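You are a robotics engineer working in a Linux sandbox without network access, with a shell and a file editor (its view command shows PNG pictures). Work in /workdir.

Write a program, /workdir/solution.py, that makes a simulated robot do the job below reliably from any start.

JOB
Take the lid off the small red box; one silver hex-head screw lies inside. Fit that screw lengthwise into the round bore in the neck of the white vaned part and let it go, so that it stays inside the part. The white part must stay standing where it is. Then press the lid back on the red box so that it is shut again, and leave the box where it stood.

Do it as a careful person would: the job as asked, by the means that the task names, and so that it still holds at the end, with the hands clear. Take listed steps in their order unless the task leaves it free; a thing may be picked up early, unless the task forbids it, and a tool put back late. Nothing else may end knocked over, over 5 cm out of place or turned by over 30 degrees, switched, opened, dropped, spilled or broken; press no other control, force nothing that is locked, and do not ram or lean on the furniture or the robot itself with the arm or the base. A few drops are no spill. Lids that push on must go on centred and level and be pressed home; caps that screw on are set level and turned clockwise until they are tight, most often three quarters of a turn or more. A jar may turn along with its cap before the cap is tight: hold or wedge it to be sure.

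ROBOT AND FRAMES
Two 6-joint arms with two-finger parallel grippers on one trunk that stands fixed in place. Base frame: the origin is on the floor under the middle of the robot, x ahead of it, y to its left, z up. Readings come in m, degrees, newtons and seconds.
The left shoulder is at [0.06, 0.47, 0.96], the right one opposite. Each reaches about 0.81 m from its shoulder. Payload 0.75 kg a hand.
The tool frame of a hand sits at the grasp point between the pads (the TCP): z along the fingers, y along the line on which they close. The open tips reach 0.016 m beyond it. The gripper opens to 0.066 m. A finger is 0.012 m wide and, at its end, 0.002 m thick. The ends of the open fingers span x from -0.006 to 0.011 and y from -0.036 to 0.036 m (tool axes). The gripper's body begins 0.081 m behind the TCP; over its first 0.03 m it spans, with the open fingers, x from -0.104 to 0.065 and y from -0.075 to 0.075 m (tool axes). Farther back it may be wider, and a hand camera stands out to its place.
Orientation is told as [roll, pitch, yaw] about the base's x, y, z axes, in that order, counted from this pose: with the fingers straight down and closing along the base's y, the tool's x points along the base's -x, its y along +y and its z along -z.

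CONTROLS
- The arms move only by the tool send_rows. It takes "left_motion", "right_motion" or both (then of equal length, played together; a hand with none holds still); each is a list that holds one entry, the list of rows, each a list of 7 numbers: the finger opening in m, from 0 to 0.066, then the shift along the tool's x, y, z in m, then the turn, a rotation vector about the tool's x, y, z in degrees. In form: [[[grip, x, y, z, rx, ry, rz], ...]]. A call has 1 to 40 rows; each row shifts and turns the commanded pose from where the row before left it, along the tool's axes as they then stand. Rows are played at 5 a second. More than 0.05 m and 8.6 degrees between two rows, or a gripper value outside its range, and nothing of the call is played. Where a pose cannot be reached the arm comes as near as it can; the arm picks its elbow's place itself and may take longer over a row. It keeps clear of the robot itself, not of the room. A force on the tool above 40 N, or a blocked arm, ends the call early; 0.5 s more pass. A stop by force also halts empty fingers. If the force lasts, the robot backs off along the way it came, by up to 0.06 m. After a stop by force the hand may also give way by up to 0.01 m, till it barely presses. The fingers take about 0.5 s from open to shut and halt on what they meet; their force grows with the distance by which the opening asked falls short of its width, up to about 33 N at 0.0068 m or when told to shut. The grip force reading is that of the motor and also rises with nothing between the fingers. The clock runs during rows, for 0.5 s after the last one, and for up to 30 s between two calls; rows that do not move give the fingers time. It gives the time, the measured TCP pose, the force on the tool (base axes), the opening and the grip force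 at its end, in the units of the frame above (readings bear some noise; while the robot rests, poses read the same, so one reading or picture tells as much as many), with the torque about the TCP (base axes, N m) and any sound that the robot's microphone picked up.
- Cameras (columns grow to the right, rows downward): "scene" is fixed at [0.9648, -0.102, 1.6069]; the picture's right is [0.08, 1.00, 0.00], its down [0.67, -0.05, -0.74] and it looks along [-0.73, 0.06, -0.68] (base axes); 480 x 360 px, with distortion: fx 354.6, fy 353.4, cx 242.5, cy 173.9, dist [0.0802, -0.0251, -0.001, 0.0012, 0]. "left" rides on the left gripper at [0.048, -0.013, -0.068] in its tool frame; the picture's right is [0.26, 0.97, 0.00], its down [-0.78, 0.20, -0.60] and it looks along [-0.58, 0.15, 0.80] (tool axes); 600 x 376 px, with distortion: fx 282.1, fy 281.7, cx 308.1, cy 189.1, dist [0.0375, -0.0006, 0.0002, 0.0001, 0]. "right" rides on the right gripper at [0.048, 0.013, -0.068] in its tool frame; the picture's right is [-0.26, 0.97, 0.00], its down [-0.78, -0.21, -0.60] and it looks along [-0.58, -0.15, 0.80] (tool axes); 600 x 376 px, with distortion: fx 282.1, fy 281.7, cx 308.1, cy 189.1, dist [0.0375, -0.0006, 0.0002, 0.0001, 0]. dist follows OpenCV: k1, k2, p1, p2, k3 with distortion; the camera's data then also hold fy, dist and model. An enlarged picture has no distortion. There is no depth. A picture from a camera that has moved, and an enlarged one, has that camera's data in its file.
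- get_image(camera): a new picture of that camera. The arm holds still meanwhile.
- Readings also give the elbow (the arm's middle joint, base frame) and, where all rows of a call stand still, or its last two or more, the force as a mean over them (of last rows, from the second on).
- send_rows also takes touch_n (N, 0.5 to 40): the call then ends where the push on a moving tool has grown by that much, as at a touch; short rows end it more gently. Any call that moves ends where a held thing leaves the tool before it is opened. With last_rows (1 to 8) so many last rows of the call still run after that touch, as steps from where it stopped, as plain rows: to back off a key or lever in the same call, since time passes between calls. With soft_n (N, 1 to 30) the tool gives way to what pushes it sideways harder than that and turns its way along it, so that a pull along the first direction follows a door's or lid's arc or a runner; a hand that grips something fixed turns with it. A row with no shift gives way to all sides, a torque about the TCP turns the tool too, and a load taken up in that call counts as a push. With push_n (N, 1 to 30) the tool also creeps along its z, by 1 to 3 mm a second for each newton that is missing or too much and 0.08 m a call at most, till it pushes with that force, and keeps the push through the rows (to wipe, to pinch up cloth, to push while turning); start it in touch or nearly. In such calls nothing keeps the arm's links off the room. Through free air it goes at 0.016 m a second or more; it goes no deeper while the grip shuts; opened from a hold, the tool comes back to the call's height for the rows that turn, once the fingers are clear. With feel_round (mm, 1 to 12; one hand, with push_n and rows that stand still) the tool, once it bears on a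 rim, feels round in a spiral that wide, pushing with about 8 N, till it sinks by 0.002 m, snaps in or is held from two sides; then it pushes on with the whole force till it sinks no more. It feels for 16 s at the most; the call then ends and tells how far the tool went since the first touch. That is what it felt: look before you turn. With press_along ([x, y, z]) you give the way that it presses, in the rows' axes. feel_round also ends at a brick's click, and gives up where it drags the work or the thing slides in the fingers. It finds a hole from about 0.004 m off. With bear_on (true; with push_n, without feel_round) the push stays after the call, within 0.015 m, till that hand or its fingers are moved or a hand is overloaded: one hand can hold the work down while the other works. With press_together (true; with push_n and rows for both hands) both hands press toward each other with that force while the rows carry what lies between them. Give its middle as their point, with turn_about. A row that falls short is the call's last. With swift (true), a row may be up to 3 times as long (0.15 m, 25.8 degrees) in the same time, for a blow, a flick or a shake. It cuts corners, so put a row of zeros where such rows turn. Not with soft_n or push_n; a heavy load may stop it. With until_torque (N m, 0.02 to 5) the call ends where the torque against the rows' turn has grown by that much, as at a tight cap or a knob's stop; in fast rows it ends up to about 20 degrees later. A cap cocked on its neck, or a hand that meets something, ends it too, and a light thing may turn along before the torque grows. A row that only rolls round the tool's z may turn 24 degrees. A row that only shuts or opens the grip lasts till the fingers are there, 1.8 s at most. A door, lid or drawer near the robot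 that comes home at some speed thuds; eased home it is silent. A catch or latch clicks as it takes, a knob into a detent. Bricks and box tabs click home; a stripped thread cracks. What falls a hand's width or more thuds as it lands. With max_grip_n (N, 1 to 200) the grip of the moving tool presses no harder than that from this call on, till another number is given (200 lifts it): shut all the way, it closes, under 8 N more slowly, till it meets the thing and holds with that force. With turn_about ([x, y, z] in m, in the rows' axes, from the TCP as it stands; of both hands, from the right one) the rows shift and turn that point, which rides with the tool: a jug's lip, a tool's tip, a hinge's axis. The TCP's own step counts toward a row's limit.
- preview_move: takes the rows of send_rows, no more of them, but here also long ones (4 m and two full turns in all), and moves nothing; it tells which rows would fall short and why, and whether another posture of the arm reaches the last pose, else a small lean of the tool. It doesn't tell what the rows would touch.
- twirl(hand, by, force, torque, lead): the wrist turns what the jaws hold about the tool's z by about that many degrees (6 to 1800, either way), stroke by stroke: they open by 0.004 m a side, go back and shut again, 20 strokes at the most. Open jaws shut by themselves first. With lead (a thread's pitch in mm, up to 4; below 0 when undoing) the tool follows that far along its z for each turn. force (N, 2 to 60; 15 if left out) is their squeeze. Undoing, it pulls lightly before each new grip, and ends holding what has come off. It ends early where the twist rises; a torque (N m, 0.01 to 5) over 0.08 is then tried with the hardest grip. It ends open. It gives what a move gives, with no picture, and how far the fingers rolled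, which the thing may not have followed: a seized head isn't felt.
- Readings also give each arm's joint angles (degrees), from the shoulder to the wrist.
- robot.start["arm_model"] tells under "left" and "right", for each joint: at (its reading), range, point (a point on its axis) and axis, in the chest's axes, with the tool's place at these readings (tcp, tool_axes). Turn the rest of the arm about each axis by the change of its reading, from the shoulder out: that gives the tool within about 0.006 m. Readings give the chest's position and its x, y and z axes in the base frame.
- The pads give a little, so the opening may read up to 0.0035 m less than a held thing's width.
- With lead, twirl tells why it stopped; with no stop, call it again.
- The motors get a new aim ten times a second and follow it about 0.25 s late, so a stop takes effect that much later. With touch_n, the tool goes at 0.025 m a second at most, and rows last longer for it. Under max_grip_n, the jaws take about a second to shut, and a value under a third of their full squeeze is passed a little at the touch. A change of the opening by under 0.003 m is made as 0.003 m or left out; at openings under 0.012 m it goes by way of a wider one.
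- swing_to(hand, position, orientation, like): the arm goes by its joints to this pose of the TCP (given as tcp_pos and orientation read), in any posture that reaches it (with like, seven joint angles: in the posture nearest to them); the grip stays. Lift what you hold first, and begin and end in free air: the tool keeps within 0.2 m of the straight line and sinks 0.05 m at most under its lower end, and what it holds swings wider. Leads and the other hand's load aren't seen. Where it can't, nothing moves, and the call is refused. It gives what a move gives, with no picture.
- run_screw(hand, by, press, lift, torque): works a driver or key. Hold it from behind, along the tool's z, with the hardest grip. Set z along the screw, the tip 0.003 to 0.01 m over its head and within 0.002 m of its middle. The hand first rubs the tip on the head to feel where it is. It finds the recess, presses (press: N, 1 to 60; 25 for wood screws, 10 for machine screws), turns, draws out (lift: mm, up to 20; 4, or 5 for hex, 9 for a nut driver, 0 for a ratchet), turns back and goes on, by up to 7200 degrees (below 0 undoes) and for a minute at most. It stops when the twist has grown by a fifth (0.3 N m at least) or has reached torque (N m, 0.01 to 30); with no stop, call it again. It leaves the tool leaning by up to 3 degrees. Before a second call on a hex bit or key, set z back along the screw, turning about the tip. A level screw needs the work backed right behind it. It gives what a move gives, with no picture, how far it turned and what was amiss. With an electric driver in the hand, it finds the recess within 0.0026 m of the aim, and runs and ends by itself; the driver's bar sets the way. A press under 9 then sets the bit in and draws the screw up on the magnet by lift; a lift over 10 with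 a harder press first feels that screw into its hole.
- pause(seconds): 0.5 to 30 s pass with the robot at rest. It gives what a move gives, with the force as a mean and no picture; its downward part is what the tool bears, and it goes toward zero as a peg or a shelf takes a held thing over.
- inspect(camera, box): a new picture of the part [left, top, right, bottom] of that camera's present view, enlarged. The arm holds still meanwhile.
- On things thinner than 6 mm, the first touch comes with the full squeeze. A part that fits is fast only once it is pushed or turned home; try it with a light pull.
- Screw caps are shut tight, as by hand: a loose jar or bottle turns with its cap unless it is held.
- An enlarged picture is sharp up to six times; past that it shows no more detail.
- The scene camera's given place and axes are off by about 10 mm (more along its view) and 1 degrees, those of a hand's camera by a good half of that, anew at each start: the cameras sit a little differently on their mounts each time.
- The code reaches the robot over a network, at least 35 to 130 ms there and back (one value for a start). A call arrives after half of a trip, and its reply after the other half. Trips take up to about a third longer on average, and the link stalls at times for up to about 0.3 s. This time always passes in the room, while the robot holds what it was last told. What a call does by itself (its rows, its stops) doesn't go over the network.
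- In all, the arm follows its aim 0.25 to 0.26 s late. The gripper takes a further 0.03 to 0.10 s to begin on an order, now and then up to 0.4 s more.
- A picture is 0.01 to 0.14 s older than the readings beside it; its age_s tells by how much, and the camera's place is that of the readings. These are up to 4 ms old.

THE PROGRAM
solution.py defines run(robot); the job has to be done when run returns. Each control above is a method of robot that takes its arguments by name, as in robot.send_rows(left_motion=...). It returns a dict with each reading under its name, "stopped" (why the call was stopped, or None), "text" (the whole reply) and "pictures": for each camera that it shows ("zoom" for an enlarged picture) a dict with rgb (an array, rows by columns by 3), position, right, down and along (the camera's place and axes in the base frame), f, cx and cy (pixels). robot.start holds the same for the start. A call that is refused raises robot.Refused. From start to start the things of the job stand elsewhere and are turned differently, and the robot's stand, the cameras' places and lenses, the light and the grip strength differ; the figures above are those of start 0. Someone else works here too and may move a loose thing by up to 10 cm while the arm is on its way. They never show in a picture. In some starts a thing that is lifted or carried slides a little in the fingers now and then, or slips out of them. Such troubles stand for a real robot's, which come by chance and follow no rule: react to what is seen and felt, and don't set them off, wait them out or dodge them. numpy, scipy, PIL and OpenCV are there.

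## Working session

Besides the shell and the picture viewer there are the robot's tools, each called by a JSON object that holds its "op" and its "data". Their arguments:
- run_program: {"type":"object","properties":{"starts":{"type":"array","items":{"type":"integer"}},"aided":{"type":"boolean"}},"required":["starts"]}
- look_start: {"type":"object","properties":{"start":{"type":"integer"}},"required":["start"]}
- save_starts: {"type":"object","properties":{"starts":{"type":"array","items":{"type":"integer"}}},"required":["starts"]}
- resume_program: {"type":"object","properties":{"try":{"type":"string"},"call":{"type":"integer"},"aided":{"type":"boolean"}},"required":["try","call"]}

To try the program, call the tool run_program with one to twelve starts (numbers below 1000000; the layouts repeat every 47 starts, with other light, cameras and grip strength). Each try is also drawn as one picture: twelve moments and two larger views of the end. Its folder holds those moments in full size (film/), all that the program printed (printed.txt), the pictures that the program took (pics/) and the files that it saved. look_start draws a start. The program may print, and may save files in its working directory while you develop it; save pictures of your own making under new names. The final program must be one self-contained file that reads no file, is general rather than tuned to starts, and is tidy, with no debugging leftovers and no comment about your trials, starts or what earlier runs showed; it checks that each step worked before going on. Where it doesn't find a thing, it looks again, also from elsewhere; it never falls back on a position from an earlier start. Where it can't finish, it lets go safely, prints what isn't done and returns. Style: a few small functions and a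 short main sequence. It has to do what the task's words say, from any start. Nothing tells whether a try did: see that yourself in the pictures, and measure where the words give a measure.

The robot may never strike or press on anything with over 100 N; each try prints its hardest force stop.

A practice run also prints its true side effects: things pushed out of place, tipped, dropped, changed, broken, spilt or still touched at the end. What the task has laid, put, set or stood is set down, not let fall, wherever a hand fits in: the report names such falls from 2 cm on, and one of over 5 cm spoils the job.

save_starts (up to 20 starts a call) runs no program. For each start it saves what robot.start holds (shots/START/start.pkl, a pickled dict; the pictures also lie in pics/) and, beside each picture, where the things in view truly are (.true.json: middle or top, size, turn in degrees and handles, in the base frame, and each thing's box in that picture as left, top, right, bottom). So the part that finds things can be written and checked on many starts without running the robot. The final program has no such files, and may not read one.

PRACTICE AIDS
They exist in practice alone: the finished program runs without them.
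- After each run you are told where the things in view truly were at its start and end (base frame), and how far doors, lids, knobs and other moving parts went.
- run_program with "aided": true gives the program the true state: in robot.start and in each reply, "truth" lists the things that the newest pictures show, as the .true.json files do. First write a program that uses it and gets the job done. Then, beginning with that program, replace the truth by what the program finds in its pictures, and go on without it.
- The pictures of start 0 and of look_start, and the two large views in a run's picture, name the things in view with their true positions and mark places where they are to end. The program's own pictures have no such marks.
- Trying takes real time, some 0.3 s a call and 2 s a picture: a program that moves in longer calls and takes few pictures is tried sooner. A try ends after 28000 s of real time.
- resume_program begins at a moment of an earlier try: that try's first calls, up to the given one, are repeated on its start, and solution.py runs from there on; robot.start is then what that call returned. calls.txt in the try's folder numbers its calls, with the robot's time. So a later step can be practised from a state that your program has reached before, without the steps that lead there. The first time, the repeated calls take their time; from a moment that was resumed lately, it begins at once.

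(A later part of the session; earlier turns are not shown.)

```bash
cd /workdir; wc -l dev/src/*; cat dev/src/a_base.py dev/src/b_see.py
```

```text
  352 dev/src/a_base.py
  292 dev/src/b_see.py
  233 dev/src/c_room.py
  185 dev/src/d_plan.py
  168 dev/src/e_look.py
  355 dev/src/f_job.py
 1585 total
"""Open the red box, drop its screw into the bore of the white part, and shut the box again."""
import re
from functools import cache, partial
from itertools import chain, islice, product

import cv2
import numpy as np
from numpy.linalg import inv, norm
from scipy.ndimage import distance_transform_edt, map_coordinates
from scipy.optimize import least_squares
from scipy.spatial import cKDTree
from scipy.spatial.transform import Rotation

TABLE = 0.78                          # height of the bench; all lengths in m
BOX = np.array([0.0375, 0.055, 0.045])    # half width, half length, height
LID = np.array([0.0393, 0.0568, 0.0035])
HANDLE = np.array([0.005, 0.025, 0.020])
FLOOR, WALL = 0.004, 0.003            # thickness of the box's floor and walls
SCREW, HEAD = 0.058, 0.017            # the screw's length, and its head across the flats
PART_TOP, NECK, BORE = TABLE + 0.16, 0.029, 0.0215
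OPEN, NARROW, PINCH = 0.066, 0.026, 0.02    # openings of the fingers
TIP = np.array([0.003, 0.0, 0.016])   # middle of the fingertips in the tool frame
X, Y, Z = np.eye(3)
DOWN = np.diag([-1.0, 1.0, -1.0])     # the tool's axes with the fingers straight down
STIFFNESS = np.degrees([2.9, 4.3, 4.5, 1.05, 0.95, 1.0])    # of the joints, in N m/rad


class Trouble(Exception):
    """A step did not work out; it may be tried again."""


# ---------------------------------------------------------------- geometry

def frame(rotation=np.eye(3), position=(0, 0, 0)):
    pose = np.eye(4)
    pose[:3, :3], pose[:3, 3] = rotation, position
    return pose


def turn(axis, degrees):
    return cv2.Rodrigues(np.radians(degrees) * np.asarray(axis, float))[0]


def spin(rotation):
    return Rotation.from_matrix(rotation).as_rotvec()


def shifted(pose, by):
    return frame(pose[:3, :3], pose[:3, 3] + by)


def apply(pose, points):
    return np.asarray(points) @ pose[:3, :3].T + pose[:3, 3]


def standing(x, y, yaw=0.0, z=TABLE):
    return frame(turn(Z, yaw), (x, y, z))


def yaw_of(pose):
    return np.degrees(np.arctan2(pose[1, 0], pose[0, 0]))


def lean_of(pose):
    return np.degrees(np.arccos(-pose[2, 2]))


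def levelled(pose):
    return standing(*pose[:2, 3], yaw_of(pose))


def aligned(pose, like):
    """The pose of a box or lid, given the half turn that brings it nearest to another pose."""
    return pose @ frame(turn(Z, 180 * round(yaw_of(inv(pose) @ like) / 180)))


def backed(pose, by):
    return shifted(pose, -by * pose[:3, 2])


def distance(a, b):
    return norm(a[:3, 3] - b[:3, 3])


def pointing(azimuth, lean, roll=0.0):
    """Tool axes with the fingers leaning out of the vertical toward an azimuth."""
    return turn(Z, azimuth) @ turn(Y, -lean) @ DOWN @ turn(Z, roll)


def tip_at(rotation, point):
    return frame(rotation, point - rotation @ TIP)


def between(a, b, share):
    w = spin(a[:3, :3].T @ b[:3, :3])
    return frame(a[:3, :3] @ cv2.Rodrigues(w * share)[0], a[:3, 3] + share * (b[:3, 3] - a[:3, 3]))


def steps(a, b, length, degrees):
    angle = np.degrees(norm(spin(a[:3, :3].T @ b[:3, :3])))
    n = int(max(distance(a, b) / length, angle / degrees)) + 1
    return [between(a, b, (i + 1) / n) for i in range(n)]


def joint_steps(a, b, length):
    return list(np.linspace(a, b, int(np.abs(b - a).sum() / length) + 2)[1:])


# ---------------------------------------------------------------- the arms

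class Hand:
    """One arm. q is what its motors read; pose is where the tool truly is, once calibrated."""

    def __init__(self, name, start, call):
        self.name, self.call = name, call
        model, joints = start["arm_model"][name], [0, 1, 3, 4, 5, 6]
        chest = frame(np.transpose(start["chest axes"]), start["chest position"])
        self.points = apply(chest, np.array(model["point"])[joints])
        axes = np.array(model["axis"])[joints] @ chest[:3, :3].T
        self.axes = axes / norm(axes, axis=1, keepdims=True)
        self.twists = np.zeros((6, 4, 4))
        self.twists[:, :3, :3] = np.cross(np.eye(3), self.axes[:, None])
        self.twists[:, :3, 3] = np.cross(self.points, self.axes)
        self.rest = np.radians(model["at"])[joints]
        self.limits = np.radians(model["range"])[joints]
        self.tool = chest @ frame(Rotation.from_matrix(np.transpose(model["tool_axes"])).as_matrix(), model["tcp"])
        self.side = np.sign(self.points[1, 1])
        self.error = self.usual_error = np.zeros(6)
        self.thing, self.hold = None, frame()    # what the fingers hold, and its pose in the tool frame
        self.read(start)
        self.aim, self.grip = self.fk(self.q), OPEN
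        self.mount = inv(self.aim) @ camera_pose(start["pictures"][name])
        self.camera, self.white = self.mount, 0

    def links(self, q):
        a = (q - self.rest)[:, None, None]
        links = np.eye(4) + np.sin(a) * self.twists + (1 - np.cos(a)) * (self.twists @ self.twists)
        for i in range(1, 6):
            links[i] = links[i - 1] @ links[i]
        return links

    def fk(self, q):
        return self.links(q)[5] @ self.tool

    def pivots(self, q):
        links = self.links(q)
        rotate = lambda v: np.einsum("nij,nj->ni", links[:, :3, :3], v)
        return rotate(self.points) + links[:, :3, 3], rotate(self.axes)

    def jacobian(self, q, point):
        points, axes = self.pivots(q)
        return np.vstack([np.cross(axes, point - points).T, axes.T])

    def ik(self, goal, q):
        for _ in range(40):
            pose = self.fk(q)
            miss = np.r_[goal[:3, 3] - pose[:3, 3], spin(goal[:3, :3] @ pose[:3, :3].T)]
            if norm(miss) < 1e-5:
                break
            J = self.jacobian(q, pose[:3, 3])
            step = np.linalg.solve(J.T @ J + 1e-5 * np.eye(6), J.T @ miss)
            q = q + step * min(1, 0.4 / np.abs(step).max())
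        return q

    def lags(self, q):
        """How far each joint rests from its command under the hand's weight, and trails it by friction."""
        load = self.jacobian(q, apply(self.fk(q), -0.13 * Z))[2]
        return (np.radians([0, 0.27, -0.38, 0, 0, 0] + [0, 3.6, 0, 6, 2.8, 0] * load),
                np.radians([0.21, 0.17, 0.54, 0.18, 0.3, 0.25] + [0, 2.26, 0, 3.2, 0, 0] * np.abs(load)))

    def reaches(self, goal, stretch=0.592):
        return 0.25 < norm(goal[:3, 3] - 0.2 * goal[:3, 2] - self.points[1]) < stretch

    def azimuth(self, point):
        return np.degrees(np.arctan2(point[1] - self.points[1, 1], point[0] - self.points[1, 0]))

    def posture(self, goal):
        """True joint angles for a pose, elbow up and forearm little rolled; None if there are none."""
        if not self.reaches(goal):
            return None
        base = np.radians(self.azimuth(goal[:3, 3] - 0.2 * goal[:3, 2])) * self.axes[0, 2]
        for bend, roll in product((1.0, -0.5), (0, 2, -2)):
            q = self.ik(goal, np.array([base, 0.4, 1.4, 0, bend, roll]))
            if np.cos(q[3]) < 0:
                q[3:] = q[3] + np.pi, -q[4], q[5] + np.pi
            q = (q + np.pi) % (2 * np.pi) - np.pi
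            if np.abs(self.fk(q) - goal).max() < 1e-3 and q[2] > 0.3:
                return q if np.all((self.limits - (q - self.usual_error)[:, None]) * [-1, 1] > 0.1) else None
        return None

    def read(self, reply):
        value = lambda key: reply[f"{self.name}_{key}"]
        rotation = Rotation.from_euler("xyz", value("orientation"), degrees=True).as_matrix() @ DOWN
        self.q = self.ik(frame(rotation, value("tcp_pos")), np.radians(np.delete(value("joint angles"), 2)))
        self.width = value("width")
        if self.width < 0.003:
            self.thing = None

    @property
    def angles(self):
        return self.q + self.error

    @property
    def pose(self):
        return self.fk(self.angles)

    @property
    def load(self):
        return apply(self.hold, POINTS[self.thing])

    @property
    def command(self):
        return self.ik(self.aim, self.q)

    def settle(self, q):
        """Let the robot itself swing to these joint readings, so that the commanded pose is known again."""
        self.aim = self.fk(q)
        orientation = Rotation.from_matrix(self.aim[:3, :3] @ DOWN).as_euler("xyz", degrees=True)
        self.call("swing_to", hand=self.name, position=self.aim[:3, 3].tolist(), orientation=orientation.tolist(),
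                  like=np.insert(np.degrees(q), 2, 0).tolist())

    def play(self, path, **options):
        """Lead the commanded pose along a path of joint angles."""
        rows = []
        for q in path:
            for pose in steps(self.aim, self.fk(q), 0.045, 8):
                step, self.aim = inv(self.aim) @ pose, pose
                rows.append([self.grip, *step[:3, 3].tolist(), *np.degrees(spin(step[:3, :3])).tolist()])
        for first in range(0, len(rows), 40):
            reply = self.call("send_rows", **{f"{self.name}_motion": [rows[first:first + 40]]}, **options)
            if reply["stopped"]:
                self.aim = self.fk(self.q)
                raise Trouble(reply["stopped"])
            if "out of reach" in reply["text"]:
                self.settle(self.q)
                raise Trouble(f"the {self.name} arm fell short of its way")

    def move(self, goal, step=0.02, trim=0):
        """Go straight to a pose, leading each joint by its lag; then trim what is left, so many times."""
        q, lag, path = self.q, self.command - self.q, []
        for pose in steps(self.pose, goal, step, 250 * step):
            last, q = q, self.ik(pose, q + self.error) - self.error
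            sag, friction = self.lags(q)
            lag = lag + np.clip(np.abs(q - last) / 7e-4, 0, 1) * (sag + friction * np.sign(q - last) - lag)
            path.append(q + lag)
        self.play(path)
        for _ in range(trim):
            if distance(self.pose, goal) < 0.0007:
                break
            miss, lag = q - self.q, self.command - self.q
            lead = np.where(miss > 0, np.maximum(lag, sag + 0.7 * friction), np.minimum(lag, sag - 0.7 * friction))
            self.play([np.where(np.abs(miss) > 5e-4, q + lead, self.q + lag)])

    def swing(self, postures):
        """Go by the joints through a close row of postures."""
        path, last = [], self.q
        for q in np.array(postures) - self.error:
            sag, friction = self.lags(q)
            path.append(q + sag + friction * np.sign(q - last))
            last = q
        self.play(path)

    def pushing(self, force, point):
        """How far the command must lead the joints for the hand to exert this force at a point."""
        bend = self.jacobian(self.angles, point)[:3].T @ force / STIFFNESS
        sag, friction = self.lags(self.q)
        return bend + sag + friction * np.clip(bend / 0.005, -1, 1)

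    def relax(self):
        self.play([self.q + self.lags(self.q)[0]])

    def jaws(self, width):
        if width != self.grip:
            self.grip = width
            self.play([self.command])

    def look(self):
        return View(self.call("get_image", camera=self.name)["pictures"][self.name], self)


# ---------------------------------------------------------------- pictures

def camera_pose(picture):
    axes = np.transpose([picture["right"], picture["down"], picture["along"]])
    return frame(Rotation.from_matrix(axes).as_matrix(), picture["position"])


class View:
    """A hand camera's picture, freed of distortion, with the joint angles at which it was taken."""

    def __init__(self, picture, hand):
        f = picture["f"]
        self.K = np.array([[f, 0, picture["cx"]], [0, picture.get("fy", f), picture["cy"]], [0, 0, 1]])
        self.size = np.array(picture["rgb"].shape[1::-1])
        maps = cv2.initUndistortRectifyMap(self.K, np.array(picture.get("dist", [0.0] * 5)), None, self.K,
                                           self.size.tolist(), cv2.CV_32FC1)
        self.rgb = cv2.remap(picture["rgb"].astype(np.float32), *maps, cv2.INTER_LINEAR, borderMode=cv2.BORDER_REPLICATE)
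        self.grey = cv2.GaussianBlur(self.rgb[..., 1], (0, 0), 0.7)
        self.valid = (np.min(maps, 0) > 2) & (maps[0] < self.size[0] - 3) & (maps[1] < self.size[1] - 3)
        self.hand, self.width = hand, hand.width
        self.q = hand.ik(camera_pose(picture) @ inv(hand.mount), hand.q)

    @property
    def pose(self):
        return self.hand.fk(self.q + self.hand.error) @ self.hand.camera

    def project(self, points, pose=None):
        p = apply(inv(self.pose if pose is None else pose), points) @ self.K.T
        return p[..., :2] / np.maximum(p[..., 2:], 0.005)

    def onto(self, pixels, z):
        """Where the rays of these pixels meet the level plane at height z."""
        pose = self.pose
        rays = np.c_[pixels, np.ones(len(pixels))] @ (pose[:3, :3] @ inv(self.K)).T
        return pose[:3, 3] + rays * (z - pose[2, 3]) / np.minimum(rays[:, 2:], -1e-3)

    def covered(self, points, margin=2):
        """Mask of what a convex body, given by its points, covers of the picture."""
        mask, points = np.zeros(self.valid.shape, np.uint8), points[apply(inv(self.pose), points)[:, 2] > 0.015]
        if len(points) > 2:
            cv2.fillConvexPoly(mask, cv2.convexHull(self.project(points).astype(np.int32)), 1)
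        return cv2.dilate(mask, np.ones((2 * margin + 1,) * 2)) > 0

    def clear(self, bodies=()):
        """Mask of the pixels that are hidden neither by this hand's fingers nor by the given bodies."""
        tool = self.pose @ inv(self.hand.camera)
        fingers = [self.covered(apply(tool, finger_points(self.width, [side]))) for side in (1, -1)]
        return self.valid & ~np.any(fingers + [self.covered(body, 6) for body in bodies], 0)


def sample(image, pixels, order=1):
    return map_coordinates(image.astype(np.float32), [pixels[..., 1], pixels[..., 0]], order=order)


def normals_of(tangents):
    return tangents[..., ::-1] * [1, -1] / (norm(tangents, axis=-1, keepdims=True) + 1e-9)


def fit_edges(grey, usable, contour, x, spread):
    """Adjust x till a contour lies on dark-to-bright edges; gives x and the share of it that does."""
    first = x
    for reach in (5, 3, 2):
        pixels, normals = contour(x)
        probes = pixels[:, None] + normals[:, None] * np.arange(-reach, reach + 0.1, 0.25)[:, None]
        rise = sample(grey, probes + 0.7 * normals[:, None]) - sample(grey, probes - 0.7 * normals[:, None])
        found = probes[np.arange(len(pixels)), rise.argmax(1)]
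        good = (rise.max(1) > 4) & (sample(usable, probes, 0).min(1) > 0)
        misses = lambda y: ((contour(y)[0] - found) * normals).sum(1)[good]
        x = least_squares(lambda y: np.r_[misses(y), 0.5 * (y - first) / spread], x,
                          loss="cauchy", f_scale=0.5, x_scale=spread, max_nfev=15).x
    return x, (np.abs(misses(x)) < 0.8).sum() / len(pixels)


# ---------------------------------------------------------------- the red box and its lid
< truncated lines 363-397 >
...robes)
        inside = np.clip((levels - levels[:, -1:]) / (levels[:, :1] - levels[:, -1:] + 1e-6), 0, 1).mean(1)
        edge = pixels + normals * (6.25 * inside - 2.58)[:, None]
        dent = np.array([cv2.pointPolygonTest(hull, tuple(p), True) for p in pixels])
        good = (levels[:, 0] - levels[:, -1] > 14) & (sample(clear, probes[:, -1], 0) > 0) & (dent < 2)
        if good.sum() > 30:
            patches.append((hull[:, 0], edge[good][::1 + good.sum() // 150]))
    return patches


def outline_misses(view, camera, pixels, shape):
    """Signed distances in pixels from the red silhouette of a shape, seen from a camera pose in its frame."""
    def misses(part):
        corners = view.project(part, camera)
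        hull = corners[cv2.convexHull(corners.astype(np.float32), returnPoints=False)[:, 0]]
        normals = normals_of(np.roll(hull, -1, 0) - hull)
        return (pixels @ normals.T - (hull * normals).sum(1)).max(1)

    return np.min([misses(part) for part in shape], 0)


def robust_fit(misses, x, spread, scales):
    first = x
    for scale in scales:
        x = least_squares(lambda y: np.r_[misses(y), scale * np.tanh((y - first) / spread / 3) * 3], x,
                          loss="cauchy", f_scale=scale, x_scale=spread, max_nfev=20).x
    return x


def fit_red(sightings, shape, pose):
    """Fit the place of a red thing together with the joint errors of the arms that saw it.
    Gives its pose, those errors, and by how many pixels the worst of the outlines misses."""
    hands = list(dict.fromkeys(view.hand for view, _ in sightings))
    errors = lambda x: dict(zip(hands, x[3:].reshape(-1, 6)))
    place = lambda x: standing(*x[:3], pose[2, 3])

    def misses(x):
        return [outline_misses(view, inv(place(x)) @ view.hand.fk(view.q + errors(x)[view.hand]) @ view.hand.camera,
                               pixels, shape) for view, pixels in sightings]

    x = robust_fit(lambda x: np.concatenate(misses(x)), np.r_[pose[:2, 3], yaw_of(pose), np.ravel([h.usual_error for h in hands])],
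                   np.r_[0.03, 0.03, 15, [0.02] * 6 * len(hands)], (20, 5, 2, 0.7))
    return place(x), errors(x), max(np.percentile(np.abs(m), 70) for m in misses(x))


def recognise(view, shape, near=None, hidden=()):
    """The pose, joint errors and edge points of the red patch that has this shape; None if there is none."""
    corners, fits, leeway = np.vstack(shape), [], 0.055 if view.hand.usual_error.any() else 0.12
    for hull, pixels in red_patches(view, hidden):
        middle = view.onto([(hull.min(0) + hull.max(0)) / 2], TABLE + corners[:, 2].mean())[0]
        if norm(middle - (view.pose if near is None else near)[:3, 3]) > (0.8 if near is None else 0.16):
            continue
        guesses = [standing(*middle[:2], yaw + (0 if near is None else yaw_of(near))) for yaw in (0, 60, -60)]
        for guess in guesses if near is None else [near] + guesses:
            pose, errors, miss = fit_red([(view, pixels)], shape, guess)
            seen = view.project(apply(pose, corners), view.hand.fk(view.q + errors[view.hand]) @ view.hand.camera)
            share = cv2.contourArea(hull) / cv2.contourArea(cv2.convexHull(seen.astype(np.float32)))
            if miss < 1.2 and 0.6 < share < 1.15 and np.abs(errors[view.hand] - view.hand.usual_error).max() < leeway:
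                fits.append((miss, pose, errors[view.hand], pixels))
                if miss < 0.5:
                    break
    return min(fits, key=lambda fit: fit[0])[1:] if fits else None


def fit_held_lid(view, expected):
    """The lid's pose in the frame of the hand that holds it."""
    patches = red_patches(view)
    if not patches:
        raise Trouble("the lid is not in the hand")
    pixels = max(patches, key=lambda patch: cv2.contourArea(patch[0]))[1]
    grasp = frame(position=HANDLE[2] / 2 * Z)
    place = lambda x: expected @ grasp @ frame(cv2.Rodrigues(x[3:])[0], x[:3]) @ inv(grasp)
    misses = lambda x: outline_misses(view, inv(place(x)) @ view.hand.camera, pixels, LOOSE_LID[:1])
    x = robust_fit(misses, np.zeros(6), np.array([0.004, 0.003, 0.004, 0.04, 0.08, 0.08]), (20, 5, 2, 0.7))
    note("held lid", x[:3] * 1e3, np.degrees(x[3:]), np.percentile(np.abs(misses(x)), [50, 70, 90]))  # dbg
    if np.median(np.abs(misses(x))) > 1.5:
        raise Trouble("the lid is not in the hand")
    return place(x)


def fit_lid_on_rim(view, box, hidden):
    """How the loose lid on the rim is shifted and turned against the box; None if the view does not tell."""
    camera = lambda x: frame(cv2.Rodrigues(x[6:])[0], x[3:6]) @ inv(box) @ view.pose
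    shape = lambda x: OPEN_BOX + [apply(standing(*x[:3], BOX[2]), part) for part in LOOSE_LID]
    for _, pixels in red_patches(view, hidden):
        misses = lambda x: outline_misses(view, camera(x), pixels, shape(x))
        x = robust_fit(misses, np.zeros(9), np.array([0.005, 0.005, 1, 0.02, 0.02, 0.002, 0.005, 0.005, 0.1]), (20, 5, 2, 0.7))
        note("   rim", x[:2] * 1e3, round(x[2], 1), x[3:6] * 1e3, np.degrees(x[6:]), len(pixels), np.percentile(np.abs(misses(x)), [50, 80, 90]), true_offset(box))  # dbg
        if len(pixels) > 70 and np.percentile(np.abs(misses(x)), 80) < 1 and norm(x[3:6]) < 0.04:
            return standing(*x[:3], 0)
    return None


def head_sign(view, screw, usable):
    """How much more the edges of a head stand out beside a streak at its +y end than at its -y end."""
    tint = np.log(cv2.GaussianBlur(view.rgb, (0, 0), 1) + 12)
    tint -= 0.6 * tint.mean(2, keepdims=True)
    middle, axis = apply(screw, HEAD / 2 * Z), screw[:3, 1]
    across = np.cross(axis, view.pose[:3, 3] - middle)
    flanks = middle + np.outer(np.outer([1, -1], np.linspace(0.0065, 0.0105, 5)), across / norm(across))

    def edges(end):
        pixels = view.project(flanks + end * np.arange(0.014, 0.037, 0.001)[:, None, None] * axis)
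        levels = np.array([sample(tint[..., colour], pixels) for colour in range(3)])
        seen = sample(usable, pixels, 0)
        return norm((levels[:, 2:] - levels[:, :-2]) * seen[2:] * seen[:-2])

    return edges(1) - edges(-1)


def find_screw(view, floor, mask, usable):
    """The pose of the bright, screw-sized streak within a mask, lying at this height; its head is toward +y."""
    light = cv2.GaussianBlur(view.rgb.min(2), (0, 0), 0.8)
    ground = cv2.morphologyEx(cv2.GaussianBlur(light, (0, 0), 1.5), cv2.MORPH_OPEN, np.ones((17, 17)))
    bright = ((light > 1.25 * ground + 22) & mask).astype(np.uint8)
    count, labels = cv2.connectedComponents(cv2.morphologyEx(bright, cv2.MORPH_CLOSE, np.ones((4, 4))))
    found = []
    for pixels in (np.argwhere(labels == label)[:, ::-1] for label in np.flatnonzero(np.bincount(labels.ravel()) > 80)[1:]):
        points = view.onto(pixels, floor + HEAD / 2)[:, :2]
        axes = np.linalg.svd(points - points.mean(0), full_matrices=False)[2]
        along, across = axes @ points.T
        (low, high), breadth = np.percentile(along, [0.5, 99.5]), np.ptp(np.percentile(across, [10, 90]))
        note("   streak", round(high - low, 4), round(breadth, 4), len(points))  # dbg
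        if 0.042 < high - low < 0.068 and 0.0025 < breadth < 0.012:
            yaw = np.degrees(np.arctan2(-axes[0, 0], axes[0, 1]))
            at = lambda middle, yaw: standing(*np.array([middle, np.median(across)]) @ axes, yaw, floor)
            sign = head_sign(view, at((low + high) / 2, yaw), usable)
            screw = at(low + 0.028, yaw) if sign > 0 else at(high - 0.028, yaw + 180)
            note("   head", round(sign, 2))  # dbg
            if sample(mask, view.project(apply(screw, [[0, y, HEAD / 2] for y in (-0.031, 0.026)])), 0).all():
                found.append((light[pixels[:, 1], pixels[:, 0]].sum(), screw))
    return max(found, key=lambda item: item[0])[1] if found else None


# ---------------------------------------------------------------- the white part and the bench

def circle(radius, z, count=36):
    angles = np.linspace(0, 2 * np.pi, count, endpoint=False)
    return np.c_[radius * np.cos(angles), radius * np.sin(angles), np.full(count, z)]


def grid(low, high, gap):
    xs, ys = np.meshgrid(np.arange(low[0], high[0], gap), np.arange(low[1], high[1], gap), indexing="ij")
    return np.dstack([xs, ys, np.zeros_like(xs)])


def spot_mouth(view, around, span, hidden):
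    """The likeliest place of the white part's mouth in a view, and how well it stands out there."""
    places, clear = grid(around[:2] - span, around[:2] + span, 0.003).reshape(-1, 1, 3), view.clear(hidden)
    places = places[sample(clear, view.project(places[:, 0] + PART_TOP * Z), 0) > 0]
    if len(places) == 0:
        return around, 0
    light = np.log(cv2.GaussianBlur(view.rgb.min(2), (0, 0), 1.2) + 15)
    light = np.where(clear, light - np.median(light[clear]), 0)
    ring = lambda image, radius, z: sample(image, view.project(places + circle(radius, z, 16)))
    rim = ring(light, (NECK + BORE) / 2, PART_TOP)
    edges = sum(np.minimum(rim - ring(light, radius, PART_TOP), 0.4).mean(1) for radius in (BORE - 0.005, NECK + 0.005))
    foot = np.median(ring(light, 0.035, TABLE + 0.075) + 1 - ring(clear, 0.035, TABLE + 0.075), 1)
    score = edges * np.maximum(np.minimum(np.median(rim, 1), foot + 0.4), 0)
    return places[score.argmax(), 0] + PART_TOP * Z, score.max()


def find_mouth(view, around, span, hidden=()):
    """The middle of the bore's mouth, from the two edges of its bright rim; None if it does not show.
    The dark castings have the same shape, so a mouth in a new place counts only if its rim is white."""
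    def contour(x):
        pixels = [view.project(x + circle(radius, 0, 60)) for radius in (BORE, NECK)]
        normals = [side * normals_of(np.roll(p, -1, 0) - np.roll(p, 1, 0)) for p, side in zip(pixels, (-1, 1))]
        return np.vstack(pixels), np.vstack(normals)

    mouth, score = spot_mouth(view, around, span, hidden)
    if score < 0.05:
        span < 0.2 and note("   no mouth", round(score, 2))  # dbg
        return None
    mouth, share = fit_edges(view.grey, view.clear(hidden), contour, mouth, np.array([0.02, 0.02, 0.008]))
    white = np.median(sample(view.rgb.min(2), view.project(mouth + circle((NECK + BORE) / 2, 0)))) > view.hand.white
    note("   mouth", mouth * 1e3, round(score, 2), round(share, 2), white)  # dbg
    likely = norm((mouth - around)[:2]) < 0.022 or (white and score > 0.15 and share > 0.45)
    return mouth if likely and share > 0.36 and abs(mouth[2] - PART_TOP) < 0.025 else None


def mouth_is_clear(view, mouth):
    """Whether a view shows next to no sharp edges within the bore's mouth."""
    points = grid((-BORE, -BORE), (BORE, BORE), 0.001).reshape(-1, 3)
    pixels = view.project(mouth + points[norm(points, axis=1) < BORE - 0.004])
    edges = np.hypot(*np.gradient(np.log(view.grey + 20))) * view.clear()
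    note("   clutter", [int((sample(edges, pixels) > t).sum()) for t in (0.03, 0.05, 0.08, 0.12)])  # dbg
    return (sample(edges, pixels) > 0.08).sum() < 50


CELL = 0.005
BENCH = grid((0.1, -0.6), (0.8, 0.65), CELL) + TABLE * Z


def bare_bench(view, seeds, box):
    """Which cells of BENCH a view shows as the smooth surface that runs round the seed points, or as the box."""
    soft = cv2.GaussianBlur(np.log(view.grey + 20), (0, 0), 1.2)
    smooth = (np.hypot(*np.gradient(soft)) < 0.012) & view.clear()
    labels = cv2.connectedComponents(cv2.erode(smooth.astype(np.uint8), np.ones((3, 3))))[1]
    votes = np.bincount(sample(labels, view.project(seeds), 0).astype(int))
    bench = np.isin(labels, [label for label in np.flatnonzero(votes >= 6) if label]) | view.covered(box) & view.clear()
    return sample(cv2.dilate(bench.astype(np.uint8), np.ones((7, 7))), view.project(BENCH), 0) > 0


def map_bench(views, box, mouth):
    """Two maps of distances: to whatever is not bare bench, and to the large unknown things that stand on it."""
    seeds = np.vstack([box[:3, 3] + circle(0.08, 0), [p for p in circle(0.07, TABLE) + mouth * [1, 1, 0] if p[0] > mouth[0]]])
    bare = np.any([bare_bench(view, seeds, apply(box, np.vstack(SHUT_BOX))) for view in views], 0)
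    wider_than = lambda mask, size: cv2.morphologyEx(mask.astype(np.uint8), cv2.MORPH_OPEN, cv2.getStructuringElement(
        cv2.MORPH_ELLIPSE, (int(size / CELL),) * 2)) > 0
    taken = wider_than(~bare, 0.016)
    tall = wider_than(taken & (np.cumsum(bare, 0) > 4) & (norm(BENCH[..., :2] - mouth[:2], axis=2) > 0.08), 0.056)
    return [CELL * distance_transform_edt(~mask) for mask in (taken, tall)]


def overview(picture):
    """The brightness of the scene camera's picture over the cells of BENCH, at the height of the white part's vanes."""
    K = np.array([[picture["f"], 0, picture["cx"]], [0, picture.get("fy", picture["f"]), picture["cy"]], [0, 0, 1]])
    points = apply(inv(camera_pose(picture)), BENCH.reshape(-1, 3) + 0.08 * Z)
    pixels = cv2.projectPoints(points, np.zeros(3), np.zeros(3), K, np.array(picture.get("dist", [0.0] * 5)))[0]
    return sample(cv2.GaussianBlur(picture["rgb"].min(2), (0, 0), 1), pixels.reshape(*BENCH.shape[:2], 2))


def lookup(distances, points):
    return map_coordinates(distances, ((points[:, :2] - BENCH[0, 0, :2]) / CELL).T, order=0, mode="nearest")


# ---------------------------------------------------------------- calibration

FINGER_EDGES = np.array([[[17.5, 22.35, -30], [7.98, 2.14, 17.19]], [[7.98, -0.07, 17.19], [-1.85, -0.07, 17.19]],
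                         [[-1.85, -0.07, 17.19], [-22.52, 5.62, -40]]]) / 1000


def calibrate_camera(hand, views):
    """Find how the camera really sits on the hand, from the silhouette of the open fingers, and what it shows as white."""
    view, grey = views[0], np.max([v.grey for v in views], 0)
    points, ahead = [], []
    for side, ((a, b), count) in product((1, -1), zip(FINGER_EDGES + Y * OPEN / 2, (20, 6, 20))):
        line = np.linspace(a, b, count + 2)[1:-1] * [1, side, 1]
        points += list(line)
        ahead += list(line - side * 0.01 * (b - a) * [1, side, 1])
    camera = lambda x: shifted(hand.mount, x[:3]) @ frame(cv2.Rodrigues(x[3:])[0])

    def contour(x):
        pixels = view.project(points, camera(x))
        return pixels, normals_of(view.project(ahead, camera(x)) - pixels)

    grid = np.array(list(product(np.arange(-0.018, 0.0181, 0.0015), repeat=3)))
    pixels, normals = view.project(points - grid[:, None], hand.mount), contour(np.zeros(6))[1]
    soft = cv2.GaussianBlur(np.log(grey + 10), (0, 0), 1.5)
    rise = np.clip(sample(soft, pixels + 2 * normals) - sample(soft, pixels - 2 * normals), -0.1, 0.4)
    x, share = fit_edges(grey, view.valid, contour, np.r_[grid[rise.mean(1).argmax()], 0, 0, 0], np.repeat([0.005, 0.006], 3))
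    if share < 0.4:
        raise Trouble(f"the {hand.name} camera does not show its fingers")
    hand.camera = camera(x)
    hand.white = min(1.73 * np.median([np.median(v.rgb.min(2)[v.clear()]) for v in views]) + 11, 205)
```

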